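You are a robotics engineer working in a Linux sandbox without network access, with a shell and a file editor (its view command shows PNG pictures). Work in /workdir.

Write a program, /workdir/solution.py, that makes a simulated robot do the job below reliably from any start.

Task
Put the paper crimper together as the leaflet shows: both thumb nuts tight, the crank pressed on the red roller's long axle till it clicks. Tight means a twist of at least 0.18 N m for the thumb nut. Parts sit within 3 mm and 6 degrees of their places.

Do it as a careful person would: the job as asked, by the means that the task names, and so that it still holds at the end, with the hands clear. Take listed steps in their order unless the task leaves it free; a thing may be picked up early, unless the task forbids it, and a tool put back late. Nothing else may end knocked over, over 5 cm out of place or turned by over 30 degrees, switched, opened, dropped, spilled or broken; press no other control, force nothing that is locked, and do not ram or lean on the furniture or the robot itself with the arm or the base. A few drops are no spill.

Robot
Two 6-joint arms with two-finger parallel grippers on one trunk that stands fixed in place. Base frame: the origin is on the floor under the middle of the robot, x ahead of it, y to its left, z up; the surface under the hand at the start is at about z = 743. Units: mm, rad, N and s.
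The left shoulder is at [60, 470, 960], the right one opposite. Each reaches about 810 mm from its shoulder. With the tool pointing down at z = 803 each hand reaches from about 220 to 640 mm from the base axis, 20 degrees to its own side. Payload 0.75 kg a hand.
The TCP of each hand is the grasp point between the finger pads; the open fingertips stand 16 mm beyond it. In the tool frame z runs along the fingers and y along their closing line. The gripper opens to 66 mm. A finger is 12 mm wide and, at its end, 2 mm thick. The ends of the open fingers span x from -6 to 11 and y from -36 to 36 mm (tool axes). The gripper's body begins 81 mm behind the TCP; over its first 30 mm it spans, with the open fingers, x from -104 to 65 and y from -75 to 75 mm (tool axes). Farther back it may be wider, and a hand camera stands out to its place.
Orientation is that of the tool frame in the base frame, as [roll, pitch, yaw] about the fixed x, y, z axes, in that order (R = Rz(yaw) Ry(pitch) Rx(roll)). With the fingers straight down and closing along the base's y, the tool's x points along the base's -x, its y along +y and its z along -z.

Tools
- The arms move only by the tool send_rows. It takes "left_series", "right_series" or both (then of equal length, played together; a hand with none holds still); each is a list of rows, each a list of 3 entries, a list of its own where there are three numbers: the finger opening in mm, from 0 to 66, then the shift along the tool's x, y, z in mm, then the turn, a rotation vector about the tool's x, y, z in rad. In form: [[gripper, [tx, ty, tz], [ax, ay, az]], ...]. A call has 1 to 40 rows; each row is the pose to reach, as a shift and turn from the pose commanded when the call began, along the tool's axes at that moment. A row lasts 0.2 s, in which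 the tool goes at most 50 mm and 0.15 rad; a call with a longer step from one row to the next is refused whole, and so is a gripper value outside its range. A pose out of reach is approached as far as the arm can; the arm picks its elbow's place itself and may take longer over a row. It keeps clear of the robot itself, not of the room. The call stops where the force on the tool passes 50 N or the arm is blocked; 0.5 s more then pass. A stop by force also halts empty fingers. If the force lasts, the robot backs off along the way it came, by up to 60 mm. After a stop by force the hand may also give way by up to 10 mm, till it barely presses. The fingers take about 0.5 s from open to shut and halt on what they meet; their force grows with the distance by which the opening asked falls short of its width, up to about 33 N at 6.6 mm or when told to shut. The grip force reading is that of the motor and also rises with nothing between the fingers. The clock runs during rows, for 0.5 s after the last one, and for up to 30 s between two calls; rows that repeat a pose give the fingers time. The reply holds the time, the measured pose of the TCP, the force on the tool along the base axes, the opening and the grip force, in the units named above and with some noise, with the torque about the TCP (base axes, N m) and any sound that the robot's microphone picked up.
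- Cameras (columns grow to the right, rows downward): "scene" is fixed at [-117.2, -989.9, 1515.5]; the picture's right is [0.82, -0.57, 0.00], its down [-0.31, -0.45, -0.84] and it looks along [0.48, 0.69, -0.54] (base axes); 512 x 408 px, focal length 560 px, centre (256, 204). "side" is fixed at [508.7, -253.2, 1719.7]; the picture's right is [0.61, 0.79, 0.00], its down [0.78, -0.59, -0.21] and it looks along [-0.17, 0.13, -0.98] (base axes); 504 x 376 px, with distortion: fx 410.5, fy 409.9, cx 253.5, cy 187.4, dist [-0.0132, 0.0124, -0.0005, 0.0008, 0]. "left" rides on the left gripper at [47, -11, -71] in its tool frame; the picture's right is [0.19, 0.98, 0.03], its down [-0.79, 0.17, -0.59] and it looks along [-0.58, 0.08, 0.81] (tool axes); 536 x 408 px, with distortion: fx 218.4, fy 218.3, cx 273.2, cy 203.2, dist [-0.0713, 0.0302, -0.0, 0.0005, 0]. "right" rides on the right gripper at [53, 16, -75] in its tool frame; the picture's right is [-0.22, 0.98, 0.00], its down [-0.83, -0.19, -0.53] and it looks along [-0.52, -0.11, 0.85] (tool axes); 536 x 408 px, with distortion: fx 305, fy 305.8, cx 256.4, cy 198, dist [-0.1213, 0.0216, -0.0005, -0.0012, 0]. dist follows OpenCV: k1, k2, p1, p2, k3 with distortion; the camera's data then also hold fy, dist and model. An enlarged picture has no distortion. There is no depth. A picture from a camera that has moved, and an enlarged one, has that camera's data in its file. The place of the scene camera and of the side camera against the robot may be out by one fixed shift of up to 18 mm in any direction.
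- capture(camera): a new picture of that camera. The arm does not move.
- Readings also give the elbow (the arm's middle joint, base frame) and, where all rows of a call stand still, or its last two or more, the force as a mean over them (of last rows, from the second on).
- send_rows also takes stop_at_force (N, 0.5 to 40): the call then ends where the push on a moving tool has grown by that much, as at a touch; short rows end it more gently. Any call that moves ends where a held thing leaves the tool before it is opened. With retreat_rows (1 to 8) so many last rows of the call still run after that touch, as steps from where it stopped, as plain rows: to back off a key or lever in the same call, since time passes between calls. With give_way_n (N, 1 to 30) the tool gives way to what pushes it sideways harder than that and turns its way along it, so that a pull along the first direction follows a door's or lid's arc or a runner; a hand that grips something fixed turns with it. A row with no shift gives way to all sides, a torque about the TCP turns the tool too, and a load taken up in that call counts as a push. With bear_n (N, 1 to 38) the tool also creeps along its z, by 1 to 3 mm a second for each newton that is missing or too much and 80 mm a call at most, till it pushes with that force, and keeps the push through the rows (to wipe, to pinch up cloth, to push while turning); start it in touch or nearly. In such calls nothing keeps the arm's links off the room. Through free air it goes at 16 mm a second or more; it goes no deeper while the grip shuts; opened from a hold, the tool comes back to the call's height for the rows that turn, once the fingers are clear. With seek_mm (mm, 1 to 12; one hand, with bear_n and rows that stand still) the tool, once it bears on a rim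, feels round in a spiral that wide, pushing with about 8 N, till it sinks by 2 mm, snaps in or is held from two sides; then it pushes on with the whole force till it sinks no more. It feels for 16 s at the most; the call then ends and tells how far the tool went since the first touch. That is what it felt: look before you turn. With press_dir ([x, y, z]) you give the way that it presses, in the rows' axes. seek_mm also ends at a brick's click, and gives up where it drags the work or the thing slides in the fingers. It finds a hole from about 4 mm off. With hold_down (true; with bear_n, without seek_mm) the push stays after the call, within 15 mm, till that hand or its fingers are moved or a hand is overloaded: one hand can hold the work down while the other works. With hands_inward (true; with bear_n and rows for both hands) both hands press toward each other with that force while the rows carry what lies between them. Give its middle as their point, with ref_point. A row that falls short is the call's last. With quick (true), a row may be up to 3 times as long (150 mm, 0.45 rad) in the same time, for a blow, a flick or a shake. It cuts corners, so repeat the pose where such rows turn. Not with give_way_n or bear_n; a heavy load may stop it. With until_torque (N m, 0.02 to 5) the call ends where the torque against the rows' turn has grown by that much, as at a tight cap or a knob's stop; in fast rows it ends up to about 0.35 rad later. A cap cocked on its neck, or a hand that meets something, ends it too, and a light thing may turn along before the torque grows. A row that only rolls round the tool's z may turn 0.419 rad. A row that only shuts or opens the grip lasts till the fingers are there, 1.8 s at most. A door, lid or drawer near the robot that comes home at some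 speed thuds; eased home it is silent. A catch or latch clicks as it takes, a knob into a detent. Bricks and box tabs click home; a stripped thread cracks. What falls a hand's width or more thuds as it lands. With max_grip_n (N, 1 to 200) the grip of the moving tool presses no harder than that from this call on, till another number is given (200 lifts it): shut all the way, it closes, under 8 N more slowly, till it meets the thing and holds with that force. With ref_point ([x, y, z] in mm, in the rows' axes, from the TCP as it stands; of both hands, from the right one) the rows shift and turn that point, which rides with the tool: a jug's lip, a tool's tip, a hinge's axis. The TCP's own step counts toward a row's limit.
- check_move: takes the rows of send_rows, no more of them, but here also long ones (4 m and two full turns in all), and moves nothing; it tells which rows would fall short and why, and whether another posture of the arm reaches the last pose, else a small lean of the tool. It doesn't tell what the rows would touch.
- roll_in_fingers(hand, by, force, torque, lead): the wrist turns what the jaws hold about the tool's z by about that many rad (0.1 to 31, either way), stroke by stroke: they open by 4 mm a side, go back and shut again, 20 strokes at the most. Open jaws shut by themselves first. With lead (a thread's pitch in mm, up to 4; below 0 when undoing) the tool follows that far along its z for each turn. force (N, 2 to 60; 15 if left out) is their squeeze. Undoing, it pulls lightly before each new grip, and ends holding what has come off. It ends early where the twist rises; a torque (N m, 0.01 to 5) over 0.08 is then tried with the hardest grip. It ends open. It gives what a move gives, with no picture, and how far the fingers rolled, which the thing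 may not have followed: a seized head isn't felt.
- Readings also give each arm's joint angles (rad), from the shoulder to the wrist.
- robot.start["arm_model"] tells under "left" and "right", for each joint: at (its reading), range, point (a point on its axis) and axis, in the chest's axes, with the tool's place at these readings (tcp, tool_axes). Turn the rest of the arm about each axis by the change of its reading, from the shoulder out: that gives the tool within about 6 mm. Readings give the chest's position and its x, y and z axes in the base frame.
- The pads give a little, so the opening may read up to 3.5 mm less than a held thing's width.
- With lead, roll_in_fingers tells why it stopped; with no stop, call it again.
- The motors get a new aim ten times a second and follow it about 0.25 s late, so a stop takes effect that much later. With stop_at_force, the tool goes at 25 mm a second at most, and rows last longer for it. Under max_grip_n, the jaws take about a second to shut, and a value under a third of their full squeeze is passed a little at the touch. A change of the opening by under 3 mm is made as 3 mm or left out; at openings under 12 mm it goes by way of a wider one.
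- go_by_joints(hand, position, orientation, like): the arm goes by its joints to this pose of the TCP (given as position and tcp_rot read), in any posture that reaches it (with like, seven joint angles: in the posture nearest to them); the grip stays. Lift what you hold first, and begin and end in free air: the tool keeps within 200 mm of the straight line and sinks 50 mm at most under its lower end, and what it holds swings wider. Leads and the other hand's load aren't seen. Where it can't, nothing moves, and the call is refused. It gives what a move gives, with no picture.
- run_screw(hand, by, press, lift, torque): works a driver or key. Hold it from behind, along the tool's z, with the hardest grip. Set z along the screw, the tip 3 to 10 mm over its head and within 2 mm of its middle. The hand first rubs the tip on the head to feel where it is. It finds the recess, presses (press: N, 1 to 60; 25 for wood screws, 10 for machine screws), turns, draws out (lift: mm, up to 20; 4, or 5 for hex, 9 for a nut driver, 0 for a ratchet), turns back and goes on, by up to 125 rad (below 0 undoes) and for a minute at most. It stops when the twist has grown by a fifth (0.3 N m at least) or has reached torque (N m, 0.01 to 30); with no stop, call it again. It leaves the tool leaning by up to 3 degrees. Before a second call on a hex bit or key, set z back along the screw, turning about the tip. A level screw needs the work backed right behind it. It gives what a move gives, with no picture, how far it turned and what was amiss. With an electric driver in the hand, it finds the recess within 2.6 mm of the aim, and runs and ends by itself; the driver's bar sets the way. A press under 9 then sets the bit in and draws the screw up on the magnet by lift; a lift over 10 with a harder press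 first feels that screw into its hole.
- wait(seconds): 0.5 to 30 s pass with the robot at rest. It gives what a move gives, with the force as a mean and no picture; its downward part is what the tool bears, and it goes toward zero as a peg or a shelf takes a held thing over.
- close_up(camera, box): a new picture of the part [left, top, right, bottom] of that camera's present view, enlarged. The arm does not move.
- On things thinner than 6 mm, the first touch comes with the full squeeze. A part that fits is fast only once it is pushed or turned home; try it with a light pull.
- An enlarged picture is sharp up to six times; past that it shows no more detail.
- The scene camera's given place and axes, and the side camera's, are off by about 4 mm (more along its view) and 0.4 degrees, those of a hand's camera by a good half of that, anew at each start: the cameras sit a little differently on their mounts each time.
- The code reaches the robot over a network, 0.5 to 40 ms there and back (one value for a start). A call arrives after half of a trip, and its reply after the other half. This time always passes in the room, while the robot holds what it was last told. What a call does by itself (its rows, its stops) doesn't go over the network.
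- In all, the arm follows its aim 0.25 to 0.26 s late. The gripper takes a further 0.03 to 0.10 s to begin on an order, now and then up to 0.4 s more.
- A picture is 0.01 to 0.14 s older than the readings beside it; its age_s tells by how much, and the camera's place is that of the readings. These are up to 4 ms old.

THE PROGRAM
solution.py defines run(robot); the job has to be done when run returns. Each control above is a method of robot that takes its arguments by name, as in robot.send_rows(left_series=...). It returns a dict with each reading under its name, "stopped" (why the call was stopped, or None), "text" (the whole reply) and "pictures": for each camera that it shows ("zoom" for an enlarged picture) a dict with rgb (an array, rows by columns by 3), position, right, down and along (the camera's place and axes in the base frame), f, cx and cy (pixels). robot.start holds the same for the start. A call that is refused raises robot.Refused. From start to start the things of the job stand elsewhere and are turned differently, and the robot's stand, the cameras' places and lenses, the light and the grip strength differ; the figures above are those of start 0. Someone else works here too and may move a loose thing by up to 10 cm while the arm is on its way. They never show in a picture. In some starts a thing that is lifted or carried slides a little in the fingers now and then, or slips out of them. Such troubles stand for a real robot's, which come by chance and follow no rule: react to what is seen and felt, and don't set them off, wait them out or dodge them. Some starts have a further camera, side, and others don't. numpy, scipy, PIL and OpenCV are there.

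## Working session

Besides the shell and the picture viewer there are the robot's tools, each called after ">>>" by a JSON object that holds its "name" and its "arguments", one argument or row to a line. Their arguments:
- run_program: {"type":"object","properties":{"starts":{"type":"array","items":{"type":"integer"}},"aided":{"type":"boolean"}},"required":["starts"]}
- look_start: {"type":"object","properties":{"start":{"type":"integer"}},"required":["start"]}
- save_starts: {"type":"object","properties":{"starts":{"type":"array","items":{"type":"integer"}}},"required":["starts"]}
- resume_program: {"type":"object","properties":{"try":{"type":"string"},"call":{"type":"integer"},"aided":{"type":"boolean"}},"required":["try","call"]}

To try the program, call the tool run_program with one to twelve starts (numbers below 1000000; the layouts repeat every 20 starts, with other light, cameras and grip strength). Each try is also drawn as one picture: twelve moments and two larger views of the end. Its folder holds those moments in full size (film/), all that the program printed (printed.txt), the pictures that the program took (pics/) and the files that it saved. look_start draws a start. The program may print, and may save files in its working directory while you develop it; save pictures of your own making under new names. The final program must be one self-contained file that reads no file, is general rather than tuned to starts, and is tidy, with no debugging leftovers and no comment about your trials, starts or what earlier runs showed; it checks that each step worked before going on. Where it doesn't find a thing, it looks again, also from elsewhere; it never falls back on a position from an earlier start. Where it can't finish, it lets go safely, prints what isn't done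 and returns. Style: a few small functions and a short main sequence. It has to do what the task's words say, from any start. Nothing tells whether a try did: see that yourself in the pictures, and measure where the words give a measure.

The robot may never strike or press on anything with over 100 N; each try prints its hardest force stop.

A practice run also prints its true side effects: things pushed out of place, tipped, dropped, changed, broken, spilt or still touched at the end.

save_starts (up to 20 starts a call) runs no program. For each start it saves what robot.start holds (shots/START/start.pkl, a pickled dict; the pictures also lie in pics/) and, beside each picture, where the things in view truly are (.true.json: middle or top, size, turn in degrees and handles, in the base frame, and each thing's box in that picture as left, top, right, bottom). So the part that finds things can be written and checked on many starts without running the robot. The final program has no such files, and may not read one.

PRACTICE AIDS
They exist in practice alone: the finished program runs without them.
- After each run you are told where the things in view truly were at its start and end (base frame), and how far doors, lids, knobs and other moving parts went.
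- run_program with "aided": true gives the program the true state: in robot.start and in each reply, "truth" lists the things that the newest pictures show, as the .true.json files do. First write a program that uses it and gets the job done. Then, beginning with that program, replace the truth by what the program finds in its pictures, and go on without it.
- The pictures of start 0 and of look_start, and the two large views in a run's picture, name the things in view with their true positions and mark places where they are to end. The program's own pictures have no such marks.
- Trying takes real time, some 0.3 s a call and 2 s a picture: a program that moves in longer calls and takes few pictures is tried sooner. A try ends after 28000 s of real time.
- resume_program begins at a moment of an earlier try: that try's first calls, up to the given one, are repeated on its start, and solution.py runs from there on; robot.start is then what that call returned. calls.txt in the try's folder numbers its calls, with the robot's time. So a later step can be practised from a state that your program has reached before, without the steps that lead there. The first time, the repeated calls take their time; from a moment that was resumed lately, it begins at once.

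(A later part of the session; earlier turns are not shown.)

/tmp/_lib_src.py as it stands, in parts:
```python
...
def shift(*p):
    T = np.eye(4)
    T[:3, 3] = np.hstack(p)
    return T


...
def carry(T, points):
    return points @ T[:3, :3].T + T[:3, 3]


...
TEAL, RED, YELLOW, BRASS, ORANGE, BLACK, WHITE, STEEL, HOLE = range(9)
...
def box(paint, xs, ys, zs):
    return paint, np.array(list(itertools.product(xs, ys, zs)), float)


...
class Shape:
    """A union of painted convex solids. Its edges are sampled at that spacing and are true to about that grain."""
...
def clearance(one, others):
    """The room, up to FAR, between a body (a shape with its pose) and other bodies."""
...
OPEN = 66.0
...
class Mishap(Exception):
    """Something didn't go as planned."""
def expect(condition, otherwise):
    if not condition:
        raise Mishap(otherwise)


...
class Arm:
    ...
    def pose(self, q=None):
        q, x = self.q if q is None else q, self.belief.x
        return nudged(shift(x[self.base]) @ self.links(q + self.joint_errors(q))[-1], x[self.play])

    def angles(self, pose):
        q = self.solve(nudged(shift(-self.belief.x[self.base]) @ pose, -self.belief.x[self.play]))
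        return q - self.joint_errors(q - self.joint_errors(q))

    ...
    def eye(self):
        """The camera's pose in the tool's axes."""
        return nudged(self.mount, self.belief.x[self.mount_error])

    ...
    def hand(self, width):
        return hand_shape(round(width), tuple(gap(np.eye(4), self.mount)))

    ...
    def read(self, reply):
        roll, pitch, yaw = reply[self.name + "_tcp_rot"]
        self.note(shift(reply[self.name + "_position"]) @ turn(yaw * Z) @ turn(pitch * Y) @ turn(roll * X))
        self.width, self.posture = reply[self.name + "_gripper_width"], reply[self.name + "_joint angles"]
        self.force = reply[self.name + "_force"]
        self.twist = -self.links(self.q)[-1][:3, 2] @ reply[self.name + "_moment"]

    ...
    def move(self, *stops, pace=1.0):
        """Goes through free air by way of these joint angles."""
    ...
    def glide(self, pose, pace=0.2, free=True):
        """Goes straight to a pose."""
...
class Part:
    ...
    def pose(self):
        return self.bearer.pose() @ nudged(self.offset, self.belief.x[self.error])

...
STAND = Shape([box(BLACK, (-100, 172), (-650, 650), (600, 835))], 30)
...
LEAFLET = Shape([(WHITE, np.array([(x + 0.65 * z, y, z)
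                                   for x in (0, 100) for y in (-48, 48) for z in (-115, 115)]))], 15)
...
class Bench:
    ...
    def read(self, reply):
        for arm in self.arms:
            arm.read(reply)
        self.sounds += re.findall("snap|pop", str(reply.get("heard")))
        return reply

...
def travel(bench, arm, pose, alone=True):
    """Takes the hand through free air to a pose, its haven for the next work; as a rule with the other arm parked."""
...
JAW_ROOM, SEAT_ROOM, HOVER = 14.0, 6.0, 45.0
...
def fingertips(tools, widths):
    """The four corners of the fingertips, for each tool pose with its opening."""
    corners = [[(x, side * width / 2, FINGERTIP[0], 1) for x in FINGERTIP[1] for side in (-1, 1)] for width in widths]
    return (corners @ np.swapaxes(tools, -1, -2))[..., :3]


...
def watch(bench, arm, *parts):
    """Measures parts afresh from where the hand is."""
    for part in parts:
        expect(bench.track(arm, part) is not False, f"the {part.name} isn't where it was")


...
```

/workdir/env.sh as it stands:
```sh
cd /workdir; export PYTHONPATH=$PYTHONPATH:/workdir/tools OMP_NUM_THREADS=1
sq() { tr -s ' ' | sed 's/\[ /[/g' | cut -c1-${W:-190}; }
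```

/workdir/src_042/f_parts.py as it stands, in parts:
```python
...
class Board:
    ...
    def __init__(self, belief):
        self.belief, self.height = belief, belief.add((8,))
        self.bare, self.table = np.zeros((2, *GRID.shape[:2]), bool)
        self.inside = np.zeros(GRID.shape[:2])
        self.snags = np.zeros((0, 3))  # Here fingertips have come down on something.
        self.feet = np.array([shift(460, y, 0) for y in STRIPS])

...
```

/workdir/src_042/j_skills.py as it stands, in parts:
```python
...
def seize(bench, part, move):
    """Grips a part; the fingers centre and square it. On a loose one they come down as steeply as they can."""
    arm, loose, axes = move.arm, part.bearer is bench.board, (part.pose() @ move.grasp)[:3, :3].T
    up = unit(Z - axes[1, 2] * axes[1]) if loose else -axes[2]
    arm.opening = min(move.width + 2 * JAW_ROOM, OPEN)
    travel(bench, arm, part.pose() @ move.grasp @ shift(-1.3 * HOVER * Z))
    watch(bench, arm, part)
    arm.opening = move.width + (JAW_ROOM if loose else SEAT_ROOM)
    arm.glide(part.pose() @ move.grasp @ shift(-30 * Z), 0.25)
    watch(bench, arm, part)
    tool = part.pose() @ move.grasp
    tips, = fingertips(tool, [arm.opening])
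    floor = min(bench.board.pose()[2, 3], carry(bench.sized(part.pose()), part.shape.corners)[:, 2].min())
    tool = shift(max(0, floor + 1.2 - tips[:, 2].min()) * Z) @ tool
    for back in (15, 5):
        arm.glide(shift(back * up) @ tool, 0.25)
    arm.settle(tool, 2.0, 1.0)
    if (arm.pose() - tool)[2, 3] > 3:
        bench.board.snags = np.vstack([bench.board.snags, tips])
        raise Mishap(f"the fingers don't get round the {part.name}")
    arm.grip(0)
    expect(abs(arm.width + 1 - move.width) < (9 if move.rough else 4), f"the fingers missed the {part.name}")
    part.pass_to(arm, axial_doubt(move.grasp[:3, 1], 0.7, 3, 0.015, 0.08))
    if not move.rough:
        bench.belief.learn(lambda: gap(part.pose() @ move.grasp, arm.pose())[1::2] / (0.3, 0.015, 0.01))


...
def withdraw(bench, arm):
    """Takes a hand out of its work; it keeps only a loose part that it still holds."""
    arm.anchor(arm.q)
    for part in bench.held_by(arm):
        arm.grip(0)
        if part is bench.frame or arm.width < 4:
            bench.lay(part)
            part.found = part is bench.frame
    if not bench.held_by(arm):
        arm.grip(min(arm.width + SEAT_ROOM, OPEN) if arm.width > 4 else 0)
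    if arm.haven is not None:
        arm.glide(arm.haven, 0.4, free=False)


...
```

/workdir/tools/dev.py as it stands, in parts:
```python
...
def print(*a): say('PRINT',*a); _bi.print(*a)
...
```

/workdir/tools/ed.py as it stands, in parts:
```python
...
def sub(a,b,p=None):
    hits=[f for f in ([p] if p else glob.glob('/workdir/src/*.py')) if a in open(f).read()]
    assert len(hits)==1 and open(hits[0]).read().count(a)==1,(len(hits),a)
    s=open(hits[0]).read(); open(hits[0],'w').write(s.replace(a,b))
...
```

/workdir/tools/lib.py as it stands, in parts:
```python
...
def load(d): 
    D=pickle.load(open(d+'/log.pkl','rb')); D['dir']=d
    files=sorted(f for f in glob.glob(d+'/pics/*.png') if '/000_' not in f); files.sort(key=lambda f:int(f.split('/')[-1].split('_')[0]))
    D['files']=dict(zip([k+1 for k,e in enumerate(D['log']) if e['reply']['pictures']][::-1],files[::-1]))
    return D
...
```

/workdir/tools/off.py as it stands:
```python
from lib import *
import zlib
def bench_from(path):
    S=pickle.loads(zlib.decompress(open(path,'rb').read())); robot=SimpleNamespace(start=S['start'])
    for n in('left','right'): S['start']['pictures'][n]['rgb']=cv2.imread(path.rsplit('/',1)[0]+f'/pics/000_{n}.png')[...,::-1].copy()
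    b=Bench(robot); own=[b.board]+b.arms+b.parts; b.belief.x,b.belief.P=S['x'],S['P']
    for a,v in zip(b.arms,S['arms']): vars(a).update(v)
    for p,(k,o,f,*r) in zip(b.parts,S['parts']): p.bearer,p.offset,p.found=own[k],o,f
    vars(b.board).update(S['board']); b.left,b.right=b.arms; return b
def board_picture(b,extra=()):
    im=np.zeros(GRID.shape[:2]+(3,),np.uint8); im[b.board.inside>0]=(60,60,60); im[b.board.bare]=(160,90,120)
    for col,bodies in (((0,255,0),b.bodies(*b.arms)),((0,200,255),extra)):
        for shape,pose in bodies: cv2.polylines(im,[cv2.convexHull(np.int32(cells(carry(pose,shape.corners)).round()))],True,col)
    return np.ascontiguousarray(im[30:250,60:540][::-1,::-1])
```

```bash
. /workdir/env.sh; cd /workdir; cat src/e_arm.py src/h_moving.py src/z_main.py
```

```text
# -------------------------------------------------------------------------------------------------------- arms

OPEN = 66.0
WHOLE_VIEW = np.array([[-9, -9, 1], [9, 9, 1]])
PLAY = doubt(0.3, 0.002)
# A joint's aim has to lead it: to bear the arm's weight, to overcome friction, and to press with a torque.
WEIGHT = np.array([0, -12, 5, 0, -4, 0]) / 1000
FRICTION = np.array([2.6, 14, 6, 2.6, 3.5, 3.5]) / 1000
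STIFFNESS = np.array([80, 400, 300, 100, 150, 8]) * 1000
FOREARM = Shape([box(BLACK, (-32, 32), (-32, 32), (0, 300))], 10)
ELBOW_ROOM = Shape([lathe(BLACK, 2, ((-280, 90), (-190, 125), (-60, 125), (10, 60)), sides=10)], 15)


class Mishap(Exception):
    """Something didn't go as planned."""


def expect(condition, otherwise):
    if not condition:
        raise Mishap(otherwise)


def pose_from(x, y, z, position):
    return placed(turn(turn_vector(np.c_[x, y, z])), np.array(position))


def camera_reading(picture):
    return pose_from(picture["right"], picture["down"], picture["along"], picture["position"])


class Arm:
    """One arm. Joint angles are the motors' readings; poses are where the hand truly is, as far as that is known."""

    def __init__(self, bench, name):
        robot, belief = bench.robot, bench.belief
        self.bench, self.robot, self.belief, self.name = bench, robot, belief, name
        model = robot.start["arm_model"][name]
        points = np.array([*np.array(model["point"])[[1, 3, 5]], model["tcp"]])
        self.shoulder = points[0] + np.round(robot.start["chest position"])
        self.lengths = norm(np.diff(points, axis=0), axis=1)
        self.offsets = belief.add((0.015, 0.015, 0.025, 0.05, 0.05, 0.05))
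        self.flex = belief.add((0.006, 0.006, 0.006))
        self.base = belief.add((3, 3, 3))
        self.mount_error = belief.add((2.5, 2.5, 2.5, 0.006, 0.006, 0.006))
        self.play = belief.add(np.sqrt(PLAY.diagonal()))
        self.q, self.lead, self.opening, self.gazes, self.haven = np.zeros(6), WEIGHT, OPEN, [], None
        self.read(robot.start)
        self.aim, self.lens, self.cast = self.q, robot.start["pictures"][name], np.ones(3, np.float32)
        self.mount = inv(self.links(self.q)[-1]) @ camera_reading(self.lens)
        self.home = self.solve(shift(self.shoulder + (240, 0, 110)) @ turn(np.pi * Y))

    def links(self, q):
        """The poses of elbow and tool."""
        upper, fore, hand = self.lengths
        elbow = shift(self.shoulder) @ turn(q[0] * Z) @ turn(q[1] * Y) @ shift(upper * Z) @ turn(q[2] * Y)
        return elbow, elbow @ shift(fore * Z) @ turn(q[3] * Z) @ turn(q[4] * Y) @ shift(hand * Z) @ turn(q[5] * Z)

    def solve(self, tool):
        """The joint angles for a tool pose, or for a stack of them."""
        upper, fore, hand = self.lengths
        wrist = tool[..., :3, 3] - hand * tool[..., :3, 2] - self.shoulder
        bend = np.arccos(np.clip(((wrist ** 2).sum(-1) - upper ** 2 - fore ** 2) / (2 * upper * fore), -1, 1))
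        pitch = np.arccos(unit(wrist)[..., 2]) + np.arctan2(upper * np.sin(bend), fore + upper * np.cos(bend))
        out = unit(wrist * (1, 1, 0))
        along, side = np.sin(pitch)[..., None] * out + np.cos(pitch)[..., None] * Z, np.cross(Z, out)
        R = np.stack([np.cross(side, along), side, along], -2) @ tool[..., :3, :3]
        return np.stack([heading(out), pitch - bend, bend, heading(R[..., 2]), np.arccos(np.clip(R[..., 2, 2], -1, 1)),
                         heading(R[..., 2, :] * (-1, 1, 1))], -1)

    def joint_errors(self, q):
        loads = np.sin([q[1], q[1] + q[2], q[1] + q[2] + q[4]]) * self.belief.x[self.flex]
        return self.belief.x[self.offsets] + (0, loads[0], loads[1], 0, loads[2], 0)

    def pose(self, q=None):
        q, x = self.q if q is None else q, self.belief.x
        return nudged(shift(x[self.base]) @ self.links(q + self.joint_errors(q))[-1], x[self.play])

    def angles(self, pose):
        q = self.solve(nudged(shift(-self.belief.x[self.base]) @ pose, -self.belief.x[self.play]))
        return q - self.joint_errors(q - self.joint_errors(q))

    def strain(self, tools):
        """How awkward each of these tool poses is; infinite where the arm can't take it."""
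        waist, lean, bend, twist, pitch, roll = np.moveaxis(self.solve(tools) - self.belief.x[self.offsets], -1, 0)
        tilt = np.arccos(np.clip(-tools[..., 2, 2], -1, 1))
        able = (abs(waist) < 2) & (abs(lean) < 1.4) & (bend > 0.4) & (bend < 2.5) & (abs(twist) < 1.25) & (tilt < 0.9)
        able &= (pitch > 0.3) & (pitch < np.where(abs(roll) > 2.1, 1.65, 2.05)) & (abs(roll) < 2.85)
        near_ends = np.maximum([(lean - 1.25) / 0.1, (0.85 - bend) / 0.3, (0.55 - pitch) / 0.2], 0)
        return np.where(able, (tilt / 0.5) ** 2 + (near_ends ** 2).sum(0) + (roll / 2.9) ** 4, np.inf)

    def eye(self):
        """The camera's pose in the tool's axes."""
        return nudged(self.mount, self.belief.x[self.mount_error])

    def camera(self):
        return self.pose() @ self.eye()

    def hand(self, width):
        return hand_shape(round(width), tuple(gap(np.eye(4), self.mount)))

    def bodies(self, tool, width):
        return [(self.hand(width), tool), (FOREARM, self.links(self.solve(tool))[0])]

    def note(self, tool):
        q = self.solve(tool)
        self.belief.fade(self.play, np.exp(-norm(q - self.q) / 0.7), PLAY)
        self.q = q

    def read(self, reply):
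        roll, pitch, yaw = reply[self.name + "_tcp_rot"]
        self.note(shift(reply[self.name + "_position"]) @ turn(yaw * Z) @ turn(pitch * Y) @ turn(roll * X))
        self.width, self.posture = reply[self.name + "_gripper_width"], reply[self.name + "_joint angles"]
        self.force = reply[self.name + "_force"]
        self.twist = -self.links(self.q)[-1][:3, 2] @ reply[self.name + "_moment"]

    def zoom(self, points):
        """A close-up that takes in these points, given in the camera's axes."""
        size, (k1, k2, *_) = np.array(self.lens["rgb"].shape[1::-1]), self.lens.get("dist", (0, 0))
        flat = points[:, :2] / np.maximum(points[:, 2:], 1)
        r2 = np.minimum((flat ** 2).sum(1, keepdims=True), 2)
        centre = self.lens["cx"], self.lens["cy"]
        pixels = np.clip(centre + self.lens["f"] * flat * (1 + k1 * r2 + k2 * r2 ** 2), 0, size)
        half = size * max((np.ptp(pixels, axis=0) / size).max(), 1 / 6) / 2
        middle = np.clip((pixels.min(0) + pixels.max(0)) / 2, half, size - half)
        corners = np.r_[middle - half, middle + half].round().astype(int).tolist()
        picture = self.robot.close_up(camera=self.name, box=corners)["pictures"]["zoom"]
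        self.note(camera_reading(picture) @ inv(self.mount))
        return View({**picture, "rgb": picture["rgb"] / self.cast})

    def balance(self):
        """Learns the colour cast of the close-ups from the grey fingers."""
        view, eye = self.zoom(WHOLE_VIEW), self.eye()
        pixels = np.moveaxis(np.mgrid[0:1:50j, 0:1:40j], 0, -1).reshape(-1, 2) * view.size
        on_fingers = self.hand(self.width).paint_seen(eye[:3, 3], carry(eye, view.rays(pixels))) == BLACK
        colours, = sample(view.rgb, pixels[None, on_fingers])
        self.cast *= np.median(colours / colours.mean(1, keepdims=True), axis=0)

    def send(self, aims, **options):
        """Plays a list of joint aims as rows; tells whether one of the options ended them early."""
        for first in range(0, len(aims), 40):
            back = inv(self.links(self.aim)[-1])
            steps = [back @ self.links(q)[-1] for q in aims[first:first + 40]]
            rows = [[float(self.opening), T[:3, 3].tolist(), turn_vector(T).tolist()] for T in steps]
            reply = self.bench.read(self.robot.send_rows(**{self.name + "_series": rows}, **options))
            stop = reply["stopped"] or ("out of reach" if "out of reach" in reply["text"] else None)
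            self.aim = aims[first + len(rows) - 1]
            if stop:
                meant = options and "left the tool" not in stop
                self.lead = self.lead if meant else WEIGHT
                for arm in self, self.bench.other(self):
                    arm.anchor(arm.q)
                expect(meant, f"the {self.name} arm stopped: {stop}")
                return True
        return False

    def rows_between(self, start, end, pace=1.0):
        """Joint aims from start to end, short enough for one row each."""
        tools = [self.links(q)[-1] for q in np.linspace(start, end, 6)]
        steps = np.array([gap(A, B) for A, B in zip(tools, tools[1:])])
        count = 5 * max(norm(steps[:, :3], axis=1).max() / 44, norm(steps[:, 3:], axis=1).max() / 0.14) / pace
        return list(np.linspace(start, end, int(count) + 2)[1:])

    def learn_lead(self, start, senses):
        """Learns how far the aims have to lead from a free move, which took the joints from start in these senses."""
        gain = np.interp(norm(self.q - start), (0, 0.1), (0.33, 0.6))
        self.lead = self.lead + gain * (self.aim - self.q - self.lead - FRICTION * senses)

    def move(self, *stops, pace=1.0):
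        """Goes through free air by way of these joint angles."""
        start = [self.q, *stops][-2]
        senses = np.tanh((stops[-1] - start) / 0.0005)
        aims = [self.aim] + [q + self.lead + FRICTION * senses for q in stops]
        rows = [q for a, b in zip(aims, aims[1:]) for q in self.rows_between(a, b, pace)]
        self.send(rows[:-1] + self.rows_between([self.aim, *rows][-2], rows[-1], 0.4))
        self.learn_lead(start, senses)

    def glide(self, pose, pace=0.2, free=True):
        """Goes straight to a pose."""
        now, start = self.pose(), self.q
        way = gap(now, pose)
        count = int(max(norm(way[:3]) / 44, norm(way[3:]) / 0.14) / pace) + 1
        path = np.unwrap([self.angles(nudged(now, way * share)) for share in np.linspace(0, 1, count + 1)], axis=0)
        senses = np.tanh(np.gradient(path, axis=0) * count / 0.0005)
        aims = path + self.lead + FRICTION * senses
        self.send(self.rows_between(self.aim, aims[0]) + list(aims[1:]))
        if free:
            self.learn_lead(start, senses[-1])

    def settle(self, pose, across, along, axis=Z):
        """Glides to a pose again and again, till the hand is that near it across and along the axis."""
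        lead = self.lead
        for _ in range(6):
            miss = (self.pose() - pose)[:3, 3]
            if abs(miss @ axis) < along and norm(np.cross(miss, axis)) < across:
                return
            self.glide(pose)
        self.lead = lead

    def torques(self, force):
        return np.array([(self.pose(self.q + 1e-4 * joint) - self.pose())[:3, 3] @ force / 1e-4 for joint in np.eye(6)])

    def press(self, force, sliding=False):
        """Presses with that force on what the hand touches. If that is to slide, friction opposes the motion."""
        torques, motion = self.torques(force), self.angles(shift(force / 10) @ self.pose()) - self.q
        senses = np.tanh(motion / 0.0005 if sliding else torques / 1000)
        aim = self.q + self.lead + torques / STIFFNESS + FRICTION * senses
        self.send(self.rows_between(self.aim, aim, 0.2))

    def roll(self, angle, step=0.4, **options):
        turns = np.linspace(0, angle, int(abs(angle) / step) + 2)[1:]
        return self.send([self.aim + (0, 0, 0, 0, 0, a) for a in turns], **options)

    def grip(self, opening):
        self.opening = opening
        self.send([self.aim] * 2)

    def anchor(self, q):
        """Gives an absolute command close by, so that the aim is known again after seeking or any arm's stop."""
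        self.aim = self.q + WEIGHT - self.torques(self.force) / STIFFNESS
        tool = self.links(q + self.lead)[-1]
        angles = [np.arctan2(tool[2, 1], tool[2, 2]), -np.arcsin(tool[2, 0]), heading(tool[:3, 0])]
        with suppress(self.robot.Refused):
            self.bench.read(self.robot.go_by_joints(hand=self.name, position=tool[:3, 3].tolist(),
                                                    orientation=np.array(angles).tolist(), like=list(self.posture)))
            self.aim = q + self.lead
# ------------------------------------------------------------------------------------------- moving and looking


def room(arm, tool, width, scene, load=()):
    """The room round an arm at that tool pose, and round its load (shapes with their poses against the tool)."""
    bodies = arm.bodies(tool, width) + [(shape, tool @ pose) for shape, pose in load]
    return min(clearance(body, scene) for body in bodies)


def route(bench, arm, goal):
    """The least room on the way to goal, and the joint angles to go by: raised as far as it takes to pass clear."""
    held = bench.held_by(arm)
    load = [(part.shape, inv(arm.pose()) @ bench.sized(part.pose())) for part in held]
    scene = bench.bodies(arm, *held) + bench.board.walls() + [(TABLE, bench.board.pose())]
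    width, best = max(arm.width, arm.opening), (-np.inf, None)
    for rises in sorted(itertools.product((0, 0.1, 0.22, 0.4), repeat=2), key=sum):
        stops = [q + rise * np.array([0, -1, 0, 0, 0.7, 0]) for q, rise in zip((arm.q, goal), rises)]
        stops = [np.minimum(q, (9, 9, 9, 9, max(end[4], 1.6), 9)) for q, end in zip(stops, (arm.q, goal))]
        path = [q for a, b in zip([arm.q] + stops, stops + [goal]) for q in arm.rows_between(a, b, 0.5)]
        tools, least = [arm.pose(q) for q in [arm.q] + path], FAR
        for tool in tools:
            from_ends = min(norm(gap(tool, end) * (1, 1, 1, 100, 100, 100)) for end in (tools[0], tools[-1]))
            least = min(least, room(arm, tool, width, scene, load) + max(0, 12 - 0.3 * from_ends))
            if least <= best[0] + 1:
                break
        else:
            best = least, [q for q, rise in zip(stops, rises) if rise] + [goal]
        if best[0] > 17:
            break
    return best


def travel(bench, arm, pose, alone=True):
    """Takes the hand through free air to a pose, its haven for the next work; as a rule with the other arm parked."""
    if alone:
        park(bench, bench.other(arm))
    arm.haven = None
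    arm.move(*route(bench, arm, arm.angles(pose))[1], pace=0.7 if bench.held_by(arm) else 1)
    arm.haven = pose


def park(bench, *arms):
    """Takes arms home, the one with the clearer way first."""
    away = [arm for arm in arms if norm(arm.q - arm.home) > 0.1]
    for arm in sorted(away, key=lambda arm: len(away) > 1 and -route(bench, arm, arm.home)[0]):
        arm.haven = None
        arm.move(*route(bench, arm, arm.home)[1])
        arm.anchor(arm.home)


def viewpoints(arm, target, distance):
    """Lines of sight to a target, as poses, and for each the tool poses that look along it past the fingertips."""
    eye = arm.mount[:3, 3]
    lens = inv(placed(swing(Z, unit(np.array([-28, -eye[1], 100]))), eye))
    sights = np.array([shift(target) @ turn(side * Z) @ turn((np.pi - slant) * Y) @ shift(-(distance + more) * Z)
                       for more in (0, 70, 160, 300) for slant in (0.1, 0.35, 0.6, 0.85, 1.1) for side in around(12)])
    return sights, sights[:, None] @ np.array(turned(np.eye(4), Z, 12)) @ lens


def gaze(bench, arm, points, distance, slant, *but, busy=()):
    """Brings a camera to where it sees the points well, about at that slant, in another way than it looked lately.

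    The other arm is parked, unless busy lists tool poses at which it is to work meanwhile.
    """
    other, offsets = bench.other(arm), points - points.mean(0)
    sights, tools = viewpoints(arm, points.mean(0), distance)
    things = bench.bodies(*bench.arms, *but) + bench.board.walls()
    things += [(other.hand(other.width), tool) for tool in busy[:1]]
    costs = 5 * np.array([behind(things, eye, points).mean() for eye in sights[:, :3, 3]])
    costs += 4 * (np.arccos(-sights[:, 2, 2]) - slant) ** 2 + norm(sights[:, :3, 3] - points.mean(0), axis=1) / 120
    costs += 1.5 * ((sights[:, :3, 2] @ offsets.T) ** 2).sum(1) / (offsets ** 2).sum()
    costs = costs[:, None] + 0.4 * arm.strain(tools)
    for earlier in arm.gazes[-4:]:
        near = np.exp(-(norm(tools[..., :3, 3] - earlier[:3, 3], axis=-1) / (0.5 * distance)) ** 2)
        costs += near * (1.2 + 0.8 * tools[..., :3, 0] @ earlier[:3, 0]) * (0.3 if busy else 1)
    floor = bench.board.pose() @ shift((15 if bench.frame.found else 150) * Z)
    scene = bench.bodies(*bench.arms) + bench.board.walls() + [(TABLE, floor)]
    scene += [body for tool in busy for body in [(ELBOW_ROOM, tool), *other.bodies(tool, OPEN)]]

    def suits(tool):
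        return room(arm, tool, OPEN, scene) >= FAR and (not busy or route(bench, arm, arm.angles(tool))[0] > 17)
    arm.opening = OPEN
    arm.gazes.append(cheapest(tools, costs, suits, "place to look from"))
    travel(bench, arm, arm.gazes[-1], alone=not busy)


def cheapest(options, costs, suits, what):
    for k in zip(*np.unravel_index(np.argsort(costs, None), costs.shape)):
        if np.isfinite(costs[k]) and suits(options[k]):
            return options[k]
    raise Mishap(f"there is no {what}")


def look_at(bench, part, arm=None):
    """Looks at a part from a new side; tells whether it is about where it is believed to be."""
    arm = arm or bench.arm_for(part.pose()[:3, 3])
    points = carry(bench.sized(part.pose()), part.shape.dots[::8])
    gaze(bench, arm, points, 150 + 0.8 * part.shape.radius, 0.5 if part is bench.frame else 0.85, part)
    return bench.track(arm, part)


def scan(bench, arm, parts, heights, keen, spurned):
    """Takes in a camera's whole view: the bare board and the missing parts. Higher up, they lie on the frame."""
    view = arm.zoom(WHOLE_VIEW)

    def visible(among):
        found = among & view.holds(view.pixels(seen)) & (unit(arm.camera()[:3, 3] - points)[..., 2] > 0.72)
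        found[found] = ~bench.cover(arm)(seen[found])
        return found
    for height in heights:
        points = carry(bench.board.pose(), GRID + height * Z)
        seen = carry(inv(bench.sized(arm.camera())), points)
        above = View({"rgb": sample(view.rgb, view.pixels(seen)) - 15, "f": 1, "cx": 0, "cy": 0})
        if height == heights[0]:
            bench.board.note(above, visible(True))
        zone = bench.board.inside > (-150 if keen else -50) if height == heights[0] else bench.aloft(None, points)
        zone &= np.all([norm((points - point)[..., :2], axis=-1) > 20 for point in spurned], axis=0)
        tried = set()
        for part in [part for part in parts if not part.found]:
            allowed = ndimage.binary_erosion(visible(zone), iterations=2)
            for cell in spots(above, part.kind.paint, part.kind.patch / CELL, allowed, 3) if allowed.any() else ():
                if not part.found and (part.kind, cell) not in tried:
                    tried.add((part.kind, cell))
                    found = bench.examine(arm, part, points[cell])
                    if found.met > part.kind.proof - 0.06 * keen and found.shown > 0.65 - 0.2 * keen:
                        bench.adopt(arm, part, found)


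def search(bench, parts, first=(), least_views=0, heights=(6,), spurned=()):
    """Looks over the board, from the first points on, till these parts are found, but not at the spurned points."""
    lookouts = [(x, side * y) for side in (1, -1) for x, y in ((330, 330), (500, 300), (500, 80), (330, 80))]
    for k, point in enumerate([*first, *lookouts * 3]):
        if k >= least_views and all(part.found for part in parts):
            return
        target = carry(bench.board.pose(), np.r_[point[:2], 0])
        arm = bench.arm_for(target)
        gaze(bench, arm, target + 40 * np.array([X, -X, Y, -Y]), 340, 0.2)
        scan(bench, arm, parts, heights, k >= len(first) + len(lookouts), spurned)
    missing = [part.name for part in parts if not part.found]
    expect(not missing, "not found: " + ", ".join(missing))


def survey(bench):
    """Finds all parts, and learns each arm's errors by looking at the frame from several sides."""
    park(bench, *bench.arms)
    for arm in bench.arms:
        arm.balance()
    calibrated = {arm: bench.calibrate(arm) for arm in bench.arms}
    search(bench, [bench.frame], [(420, -60), (420, -280), (420, 60)])
    for arm in sorted(bench.arms, key=lambda arm: norm(arm.shoulder - bench.frame.pose()[:3, 3])):
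        for _ in range(3):
            look_at(bench, bench.frame, arm)
            calibrated[arm] = calibrated[arm] or bench.calibrate(arm)
    bench.board.bare[:] = bench.board.table[:] = False
    search(bench, bench.parts, least_views=8)
def fit_next(bench, parts):
    """Fits the first of these parts. A nut is tightened, and then the other one is gone over once more."""
    install(bench, parts)
    for nut in bench.nuts[::-1]:
        if parts[0].kind is NUT and nut.bearer is bench.frame:
            tighten(bench, nut)


def run(robot):
    bench = Bench(robot)
    to_do = [bench.red, bench.yellow, *bench.blocks, bench.bridge, *bench.nuts, bench.crank]
    try:
        persist(bench, survey, tries=2)
        while to_do:
            persist(bench, fit_next, to_do)
            to_do.pop(0)
    except Mishap:
        print("Not fitted: " + ", ".join(part.name for part in to_do))
        with suppress(Mishap, robot.Refused):
            recover(bench)
    with suppress(Mishap, robot.Refused):
        park(bench, *bench.arms)
```

```bash
. /workdir/env.sh; cd /workdir; cat exp/t69.py; ls -t exp | head; grep -n "def hand_shape" -A28 src/b_shapes.py; grep -n "def clearance" -A22 src/*.py; grep -n "FAR\b" src/b_shapes.py src/a_geometry.py; ls runs/045_start1016 runs/044*
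```

```text
import sys,re,collections; sys.path+=['/workdir/tools']
from off import *
np.set_printoptions(suppress=True,linewidth=200,precision=0)
b=bench_from('/workdir/runs/043_start1016/snap_at_crank.pkl')
D=pickle.load(open('/workdir/runs/045_start1016/keep.pkl','rb'))
bad=np.array([bool(re.search(r"row 6: [^;]*robot's body",t)) for _,_,t in D]); ok=np.array(['row 6' not in t and 'REF' not in t for _,_,t in D])
P=[carry(T,b.arms[n=='right'].hand(30).dots) for n,T,_ in D]
print(bad.sum(),ok.sum())
def dist(p,x,z,y=650): d=np.c_[p[:,0]-x,abs(p[:,1])-y,p[:,2]-z]; return (norm(np.maximum(d,0),axis=1)+np.minimum(d.max(1),0)).min()
t68.py
t69.py
keep.py
tidy.py
t67.py
t66.py
t64.py
t65.py
t63.py
t62.py
164:def hand_shape(width, camera):
165-    fingers = finger_solids(width, (FINGERTIP, (-50, (-26, 22), (5, 31)), (-78, (-26, 22), (5, 31))))
166-    body = [box(BLACK, (-28, 28), (-75, 75), (-102, -77)), box(BLACK, (-104, -20), (-25, 25), (-150, -98)),
167-            box(BLACK, (-35, 35), (-35, 35), (-235, -100))]
168-    housing = carry(nudged(np.eye(4), camera), box(BLACK, (-12, 12), (-12, 12), (-24, -1))[1])
169-    return Shape(fingers + body + [(BLACK, housing)], 4)
src/b_shapes.py:88:def clearance(one, others):
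src/b_shapes.py-89-    """The room, up to FAR, between a body (a shape with its pose) and other bodies."""
src/b_shapes.py-90-    (shape, pose), room = one, FAR
src/b_shapes.py-91-    for other, there in others:
src/b_shapes.py-92-        T = inv(pose) @ there
src/b_shapes.py-93-        if norm(T[:3, 3]) < shape.radius + other.radius + FAR:
src/b_shapes.py-94-            room = min(room, shape.nearest(carry(T, other.dots)), other.nearest(carry(inv(T), shape.dots)))
src/b_shapes.py-95-    return room
src/b_shapes.py-96-
src/b_shapes.py-97-
src/b_shapes.py-98-def behind(bodies, eye, points):
src/b_shapes.py-99-    """Which of the points some body hides from the eye."""
src/b_shapes.py-100-    found = np.zeros(len(points), bool)
src/b_shapes.py-101-    for shape, pose in bodies:
src/b_shapes.py-102-        start, ends = carry(inv(pose), eye), carry(inv(pose), points)
src/b_shapes.py-103-        near = norm(np.cross(unit(ends - start), start), axis=1) < shape.radius + 2
src/b_shapes.py-104-        if near.any():
src/b_shapes.py-105-            found[near] |= (abs(shape.entries(start, ends[near], 1.0) - 0.52) < 0.48).any(1)
src/b_shapes.py-106-    return found
src/b_shapes.py-107-
src/b_shapes.py-108-
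src/b_shapes.py-109-# The kit at its nominal size. In the frame x runs along the rollers to the crank's side, the shelf is at -y.
src/b_shapes.py-110-UPRIGHT_X, STUD_Y, POST_TOP, STUD_TOP, RED_Z, YELLOW_Z = 66.0, 11.9, 112.6, 134.5, 54.0, 84.0
src/b_shapes.py:4:FAR = 20.0
src/b_shapes.py:65:        """How near the points come, up to FAR."""
src/b_shapes.py:66:        near = ((points > self.corners.min(0) - FAR) & (points < self.corners.max(0) + FAR)).all(1)
src/b_shapes.py:67:        return self.distances(points[near]).min(initial=FAR) if near.any() else FAR
src/b_shapes.py:89:    """The room, up to FAR, between a body (a shape with its pose) and other bodies."""
src/b_shapes.py:90:    (shape, pose), room = one, FAR
src/b_shapes.py:93:        if norm(T[:3, 3]) < shape.radius + other.radius + FAR:
runs/044_start1016:
calls.txt
film
film.png
printed.txt
solution.py

runs/045_start1016:
calls.txt
film
film.png
keep.pkl
pics
printed.txt
solution.py
```

```bash
. /workdir/env.sh; cd /workdir; cat runs/042_start1016/printed.txt | cut -c1-300; sed -n 280,300p runs/042_start1016/calls.txt | cut -c1-300
```

```text
Trouble: the first block isn't where it was
Trouble: the right arm stopped: out of reach
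Trouble: the right arm stopped: out of reach
Trouble: no hand can take the part to its seat
Trouble: the right arm stopped: out of reach
Trouble: the right arm stopped: out of reach
Not fitted: first block, second block, bridge, first nut, second nut, crank
280 436.1 s close_up
281 439.7 s send_rows
282 439.7 s close_up
283 441.0 s send_rows
284 441.8 s go_by_joints
285 442.5 s go_by_joints
286 443.2 s go_by_joints
287 444.2 s send_rows
288 444.9 s go_by_joints
289 446.0 s send_rows
290 447.0 s send_rows
291 450.2 s send_rows
292 450.9 s go_by_joints
293 456.2 s send_rows
294 456.2 s close_up
295 456.5 s close_up
296 466.6 s send_rows
297 466.6 s close_up
298 466.8 s close_up
299 474.9 s send_rows
300 474.9 s close_up
```

```bash
. /workdir/env.sh; cd /workdir; cat exp/keep.py; cat runs/044_start1016/printed.txt | cut -c1-900 | head -30; python - <<'E'
import pickle,collections,re
D=pickle.load(open('/workdir/runs/045_start1016/keep.pkl','rb'))
c=collections.Counter(re.sub(r'-?\d+\.?\d*','N',t)[:260] for _,_,t in D)
for k,v in c.most_common(14): print(v,k)
E
```

```text
def run(robot):
    import pickle
    bench=Bench(robot); park(bench,*bench.arms); rng=np.random.default_rng(0); out=[]
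    while len(out)<900:
        arm=bench.arms[len(out)%2]
        p=np.array([rng.uniform(150,300),rng.uniform(-600,600),rng.uniform(745,870)])
        tool=shift(p)@turn(np.r_[rng.normal(0,0.25,2),0])@turn(np.pi*Y)@turn(rng.uniform(-3.1,3.1)*Z)
        if not np.isfinite(arm.strain(tool)): continue
        r=room(arm,tool,30,[(STAND,np.eye(4))])
        if r<-10: continue
        q=arm.solve(tool); up=q+0.5*np.array([0,-1,0,0,0.7,0]); back=inv(arm.links(arm.aim)[-1])
        qs=list(np.linspace(arm.aim,up,5)[1:])+list(np.linspace(up,q,3)[1:])
        rows=[[30.0,T[:3,3].tolist(),turn_vector(T).tolist()] for T in [back@arm.links(a)[-1] for a in qs]]
        try: t=robot.check_move(**{arm.name+'_series':rows})['text']
        except robot.Refused as e: t='REFUSED '+str(e)
        out.append((arm.name,tool,t))
    pickle.dump(out,open('keep.pkl','wb'))
time_s: 441.0
left_position: [298.9, 470.4, 1070.5]
left_tcp_rot: [3.14, -0.002, -3.14]
left_force: [-2.0, -0.1, -1.3]
left_moment: [0.0, -0.15, -0.05]
left_gripper_width: 66.0
left_grip_force: 0.1
left_joint angles: [0.0, -0.394, 0.0, 1.93, -0.002, 1.607, 0.002]
left_elbow: [0.1, 470.0, 1260.1]
right_position: [218.3, -253.4, 814.1]
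right_tcp_rot: [3.093, 0.139, -1.78]
right_force: [-0.9, -2.1, 2.8]
right_moment: [-0.13, 0.14, 0.07]
right_gripper_width: 30.7
right_grip_force: 0.1
right_joint angles: [0.859, 0.051, 0.0, 2.477, 0.218, 0.527, -0.689]
right_elbow: [109.0, -414.0, 1257.0]
right hand out of reach, approached as far as the arm can: row 3 (row 3: the arm would meet the robot's body; short by 6.0 mm and 0.0 rad)
right joints allow a turn about the tool's z of: [3.665, -2.269]
chest position: [0.1, -0.0, 960.1]
chest axes: [[1.0, 0.0, 0.0], [0.0, 1.0, 0.0], [0.0, 0.0, 1.0]]
621 every row is in reach
48 right hand would fall short: row N (row N: the arm would meet the robot's body; short by N mm and N rad; no clear posture reaches the last pose from here; it does with the tool turned by [N, N, N] rad about the base axes)
47 left hand would fall short: row N (row N: the arm would meet the robot's body; short by N mm and N rad; no clear posture reaches the last pose from here; it does with the tool turned by [N, N, N] rad about the base axes)
35 right hand would fall short: row N, N, N (row N: joint N at its end (N is at the shoulder); short by N mm and N rad; another posture of the arm reaches the last pose)
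31 left hand would fall short: row N, N, N (row N: joint N at its end (N is at the shoulder); short by N mm and N rad; another posture of the arm reaches the last pose)
29 left hand would fall short: row N (row N: the arm would meet the robot's body; short by N mm and N rad; no clear posture reaches the last pose from here)
26 right hand would fall short: row N (row N: the arm would meet the robot's body; short by N mm and N rad; no clear posture reaches the last pose from here)
10 right hand would fall short: row N, N, N (row N: joint N at its end (N is at the shoulder); short by N mm and N rad; no clear posture reaches the last pose from here; it does with the tool turned by [N, N, N] rad about the base axes)
9 left hand would fall short: row N, N, N (row N: joint N at its end (N is at the shoulder); short by N mm and N rad; no clear posture reaches the last pose from here; it does with the tool turned by [N, N, N] rad about the base axes)
7 left hand would fall short: row N, N (row N: the arm would meet the robot's body; short by N mm and N rad; no clear posture reaches the last pose from here; it does with the tool turned by [N, N, N] rad about the base axes)
6 left hand would fall short: row N, N (row N: the arm would meet the robot's body; short by N mm and N rad; no clear posture reaches the last pose from here)
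6 right hand would fall short: row N, N (row N: the arm would meet the robot's body; short by N mm and N rad; no clear posture reaches the last pose from here)
5 right hand would fall short: row N, N, N (row N: the arm would meet the robot's body; short by N mm and N rad; no clear posture reaches the last pose from here)
4 left hand would fall short: row N, N, N (row N: joint N at its end (N is at the shoulder); short by N mm and N rad; no clear posture reaches the last pose from here)
```

```bash
. /workdir/env.sh; cd /workdir; cat > exp/t70.py <<'E'
import sys,re,collections; sys.path+=['/workdir/tools']
from off import *
np.set_printoptions(suppress=True,linewidth=200,precision=0)
b=bench_from('/workdir/runs/043_start1016/snap_at_crank.pkl')
D=pickle.load(open('/workdir/runs/045_start1016/keep.pkl','rb'))
bad=np.array(["robot's body" in t and '6 (' in t for _,_,t in D]); ok=np.array(['every row' in t for _,_,t in D])
print(bad.sum(),ok.sum())
def dist(p,x,z,y=650): d=np.c_[p[:,0]-x,abs(p[:,1])-y,p[:,2]-z]; return (norm(np.maximum(d,0),axis=1)+np.minimum(d.max(1),0)).min()
for w in (30,66):
    P=[carry(T,b.arms[n=='right'].hand(w).dots) for n,T,_ in D]
    d=np.array([dist(p,172,835) for p in P])
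    print('w',w)
    for lo in range(-30,50,5):
        m=(d>=lo)&(d<lo+5); print(lo,(m&bad).sum(),(m&ok).sum())
    for k in np.argsort(-d*bad)[:12]:
        n,T,t=D[k]; print(n,T[:3,3],100*T[:3,0],100*T[:3,1],100*T[:3,2],round(d[k]),re.findall(r'short by ([\d.]+)',t))
E
python exp/t70.py
```

```text
180 621
w 30
-30 0 0
-25 0 0
-20 0 0
-15 0 0
-10 38 1
-5 49 1
0 34 11
5 23 15
10 20 30
15 11 52
20 5 40
25 0 48
30 0 33
35 0 39
40 0 30
45 0 47
right [ 211. -488.  769.] [ 97. -10. -22.] [ -2. -94.  34.] [-24. -33. -91.] 25 ['54.0']
right [ 219. -137.  795.] [  7. -99.  15.] [-92.  -1.  38.] [-38. -16. -91.] 23 ['40.0']
left [220. 277. 816.] [ 98.   7. -19.] [ 15. -87.  47.] [-13. -48. -87.] 23 ['24.0']
left [232. 474. 811.] [ 38.  89. -23.] [ 92. -39.   1.] [ -8. -22. -97.] 23 ['16.0']
left [243. 440. 789.] [-27.  95.  16.] [96. 26.  6.] [  2.  17. -98.] 20 ['5.0']
right [ 214. -443.  798.] [ 33.  88. -35.] [ 82. -45. -36.] [-47. -17. -86.] 19 ['40.0']
left [240. 206. 783.] [   0. -100.   -1.] [-100.    0.   -7.] [   7.    1. -100.] 19 ['6.0']
left [214.  96. 834.] [ 34.  90. -26.] [ 92. -38. -12.] [-21. -20. -96.] 18 ['14.0']
left [211. 262. 810.] [-75. -58.  31.] [-53.  81.  25.] [-40.   3. -92.] 18 ['32.0']
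right [229. -29. 818.] [-47. -87. -13.] [-88.  47.   0.] [  6.  12. -99.] 18 ['3.0']
right [ 212. -381.  843.] [-61.  78.  14.] [78. 62. -4.] [-12.   9. -99.] 17 ['9.0']
right [ 214. -233.  787.] [-40.  86.  33.] [ 82.  49. -29.] [-41.  15. -90.] 17 ['58.0']
w 66
-30 0 0
-25 5 0
-20 21 0
-15 24 0
-10 40 1
-5 45 3
0 34 22
5 7 33
10 2 58
15 1 44
20 1 40
25 0 40
30 0 36
35 0 38
40 0 41
45 0 43
right [ 211. -488.  769.] [ 97. -10. -22.] [ -2. -94.  34.] [-24. -33. -91.] 25 ['54.0']
left [220. 277. 816.] [ 98.   7. -19.] [ 15. -87.  47.] [-13. -48. -87.] 19 ['24.0']
left [181. 455. 856.] [-34.  92.  20.] [ 89.  38. -25.] [-31.  10. -95.] 14 ['20.0']
right [ 157. -557.  857.] [-28. -94. -17.] [-94.  23.  27.] [-21.  24. -95.] 11 ['9.0']
right [ 209. -570.  787.] [ 91. -40. -10.] [-35. -87.  35.] [-23. -28. -93.] 9 ['50.0']
left [211. 262. 810.] [-75. -58.  31.] [-53.  81.  25.] [-40.   3. -92.] 8 ['32.0']
left [232. 474. 811.] [ 38.  89. -23.] [ 92. -39.   1.] [ -8. -22. -97.] 7 ['16.0']
right [ 219. -137.  795.] [  7. -99.  15.] [-92.  -1.  38.] [-38. -16. -91.] 7 ['40.0']
right [ 226. -139.  761.] [-72.  67.  18.] [ 66.  74. -13.] [-22.   2. -97.] 7 ['18.0']
left [202. 404. 804.] [-96.  12.  27.] [21. 92. 34.] [-21.  39. -90.] 6 ['10.0']
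left [208. 566. 841.] [-74.  64.  19.] [ 61.  77. -20.] [-28.  -3. -96.] 5 ['4.0']
right [ 212. -381.  843.] [-61.  78.  14.] [78. 62. -4.] [-12.   9. -99.] 5 ['9.0']
```

```bash
. /workdir/env.sh; cd /workdir; cat > exp/t71.py <<'E'
exec(open('exp/t70.py').read().split("for w in")[0])
P=[carry(T,b.arms[n=='right'].hand(66).dots) for n,T,_ in D]
for x in (172,175,178,181,184):
    for z in (830,835,840,845,850):
        d=np.array([dist(p,x,z) for p in P])
        print(x,z,'missed',(bad&(d>0)).sum(),'false',(ok&(d<0)).sum())
E
python exp/t71.py; grep -n "STAND\|walls()" src/*.py; cat tools/off.py
```

```text
180 621
172 830 missed 65 false 2
172 835 missed 45 false 4
172 840 missed 32 false 14
172 845 missed 25 false 29
172 850 missed 21 false 49
175 830 missed 44 false 2
175 835 missed 27 false 5
175 840 missed 18 false 21
175 845 missed 11 false 41
175 850 missed 8 false 62
178 830 missed 30 false 4
178 835 missed 18 false 11
178 840 missed 10 false 30
178 845 missed 9 false 53
178 850 missed 6 false 76
181 830 missed 19 false 12
181 835 missed 6 false 19
181 840 missed 4 false 41
181 845 missed 4 false 63
181 850 missed 2 false 84
184 830 missed 15 false 24
184 835 missed 5 false 42
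184 840 missed 3 false 62
184 845 missed 3 false 80
184 850 missed 2 false 109
src/f_parts.py:98:STAND = Shape([box(BLACK, (-100, 172), (-650, 650), (600, 835))], 30)
src/f_parts.py:129:        return [(STAND, np.eye(4))] + [(LEAFLET, pose) for pose in self.pose() @ self.feet @ shift(104, 0, 160)]
src/h_moving.py:14:    scene = bench.bodies(arm, *held) + bench.board.walls() + [(TABLE, bench.board.pose())]
src/h_moving.py:67:    things = bench.bodies(*bench.arms, *but) + bench.board.walls()
src/h_moving.py:77:    scene = bench.bodies(*bench.arms) + bench.board.walls() + [(TABLE, floor)]
src/i_planning.py:110:    scene, checked = bench.bodies(part, *bench.arms) + bench.board.walls(), np.zeros(costs.shape, bool)
src/j_skills.py:92:    poses, scene = np.array([frame.pose(), *path]), bench.bodies(*bench.arms) + bench.board.walls()
src/j_skills.py:186:    scene = bench.other(arm).bodies(other_tool, OPEN) + bench.board.walls()
src/j_skills.py:367:    places, scene = free_places(bench, part), bench.bodies(part, *bench.arms) + bench.board.walls()
from lib import *
import zlib
def bench_from(path):
    S=pickle.loads(zlib.decompress(open(path,'rb').read())); robot=SimpleNamespace(start=S['start'])
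    for n in('left','right'): S['start']['pictures'][n]['rgb']=cv2.imread(path.rsplit('/',1)[0]+f'/pics/000_{n}.png')[...,::-1].copy()
    b=Bench(robot); own=[b.board]+b.arms+b.parts; b.belief.x,b.belief.P=S['x'],S['P']
    for a,v in zip(b.arms,S['arms']): vars(a).update(v)
    for p,(k,o,f,*r) in zip(b.parts,S['parts']): p.bearer,p.offset,p.found=own[k],o,f
    vars(b.board).update(S['board']); b.left,b.right=b.arms; return b
def board_picture(b,extra=()):
    im=np.zeros(GRID.shape[:2]+(3,),np.uint8); im[b.board.inside>0]=(60,60,60); im[b.board.bare]=(160,90,120)
    for col,bodies in (((0,255,0),b.bodies(*b.arms)),((0,200,255),extra)):
        for shape,pose in bodies: cv2.polylines(im,[cv2.convexHull(np.int32(cells(carry(pose,shape.corners)).round()))],True,col)
    return np.ascontiguousarray(im[30:250,60:540][::-1,::-1])
```

```bash
. /workdir/env.sh; cd /workdir; cp -r src src_045; cat tools/ed.py; python - <<'E'
import sys; sys.path+=['/workdir/tools']
from ed import *
sub("STAND = Shape([box(BLACK, (-100, 172), (-650, 650), (600, 835))], 30)","STAND = Shape([box(BLACK, (-100, 180), (-650, 650), (600, 836))], 30), np.eye(4)")
sub("return [(STAND, np.eye(4))] + [(LEAFLET","return [STAND] + [(LEAFLET")
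sub('''    """The room round an arm at that tool pose, and round its load (shapes with their poses against the tool)."""
    bodies = arm.bodies(tool, width) + [(shape, tool @ pose) for shape, pose in load]
    return min(clearance(body, scene) for body in bodies)''','''    """The room round an arm at that tool pose, and round its load (shapes with their poses against the tool).

    The robot keeps a hand as far from its own stand as if the fingers were wide open.
    """
    bodies = arm.bodies(tool, width) + [(shape, tool @ pose) for shape, pose in load]
    return min(clearance((arm.hand(OPEN), tool), [STAND]), *(clearance(body, scene) for body in bodies))''')
sub('''    if arm.haven is not None:
        arm.glide(arm.haven, 0.4, free=False)''','''    if arm.haven is not None:
        arm.glide(arm.pose(np.r_[arm.angles(arm.haven)[:5], arm.q[5]]), 0.4, free=False)''')
sub('''    arm.opening = min(move.width + 2 * JAW_ROOM, OPEN)
    travel(bench, arm, part.pose() @ move.grasp @ shift(-1.3 * HOVER * Z))
    watch(bench, arm, part)
''','''    arm.opening, snags = min(move.width + 2 * JAW_ROOM, OPEN), bench.board.snags
    travel(bench, arm, part.pose() @ move.grasp @ shift(-1.3 * HOVER * Z))
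    watch(bench, arm, part)
    bench.board.snags = np.vstack([snags, *fingertips(part.pose() @ move.grasp, [move.width + JAW_ROOM])])
''')
sub('''    if (arm.pose() - tool)[2, 3] > 3:
        bench.board.snags = np.vstack([bench.board.snags, tips])
        raise Mishap(f"the fingers don't get round the {part.name}")
''','''    expect((arm.pose() - tool)[2, 3] < 3, f"the fingers don't get round the {part.name}")
    bench.board.snags = snags
''')
sub("# Here fingertips have come down on something.","# Fingertips have set out for these points and not got there.")
E
grep -n "haven" src/*.py
```

```text
import glob
def sub(a,b,p=None):
    hits=[f for f in ([p] if p else glob.glob('/workdir/src/*.py')) if a in open(f).read()]
    assert len(hits)==1 and open(hits[0]).read().count(a)==1,(len(hits),a)
    s=open(hits[0]).read(); open(hits[0],'w').write(s.replace(a,b))
def redef(head,new):
    """replace the def/class that begins with head (with its indentation) by new"""
    hits=[f for f in glob.glob('/workdir/src/*.py') if '\n'+head in open(f).read()]; assert len(hits)==1,(head,hits)
    L=open(hits[0]).read().split('\n'); I=[k for k,l in enumerate(L) if l.startswith(head)]; assert len(I)==1,head
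    i=I[0]; ind=len(head)-len(head.lstrip()); j=i+1
    while j<len(L) and (not L[j].strip() or len(L[j])-len(L[j].lstrip())>ind): j+=1
    if new:
        while not L[j-1].strip(): j-=1
    open(hits[0],'w').write('\n'.join(L[:i]+(new.strip('\n').split('\n') if new else [])+L[j:]))
src/e_arm.py:46:        self.q, self.lead, self.opening, self.gazes, self.haven = np.zeros(6), WEIGHT, OPEN, [], None
src/h_moving.py:37:    """Takes the hand through free air to a pose, its haven for the next work; as a rule with the other arm parked."""
src/h_moving.py:40:    arm.haven = None
src/h_moving.py:42:    arm.haven = pose
src/h_moving.py:49:        arm.haven = None
src/j_skills.py:73:    arm.haven = None
src/j_skills.py:99:    arm.haven, unloaded, square = None, arm.lead, arm.width
src/j_skills.py:239:    arm.haven = shift(30 * axle + 25 * Z) @ tool
src/j_skills.py:240:    for pose in (arm.haven, shift(22 * axle) @ tool, shift(14 * axle) @ tool):
src/j_skills.py:361:    if arm.haven is not None:
src/j_skills.py:362:        arm.glide(arm.pose(np.r_[arm.angles(arm.haven)[:5], arm.q[5]]), 0.4, free=False)
```

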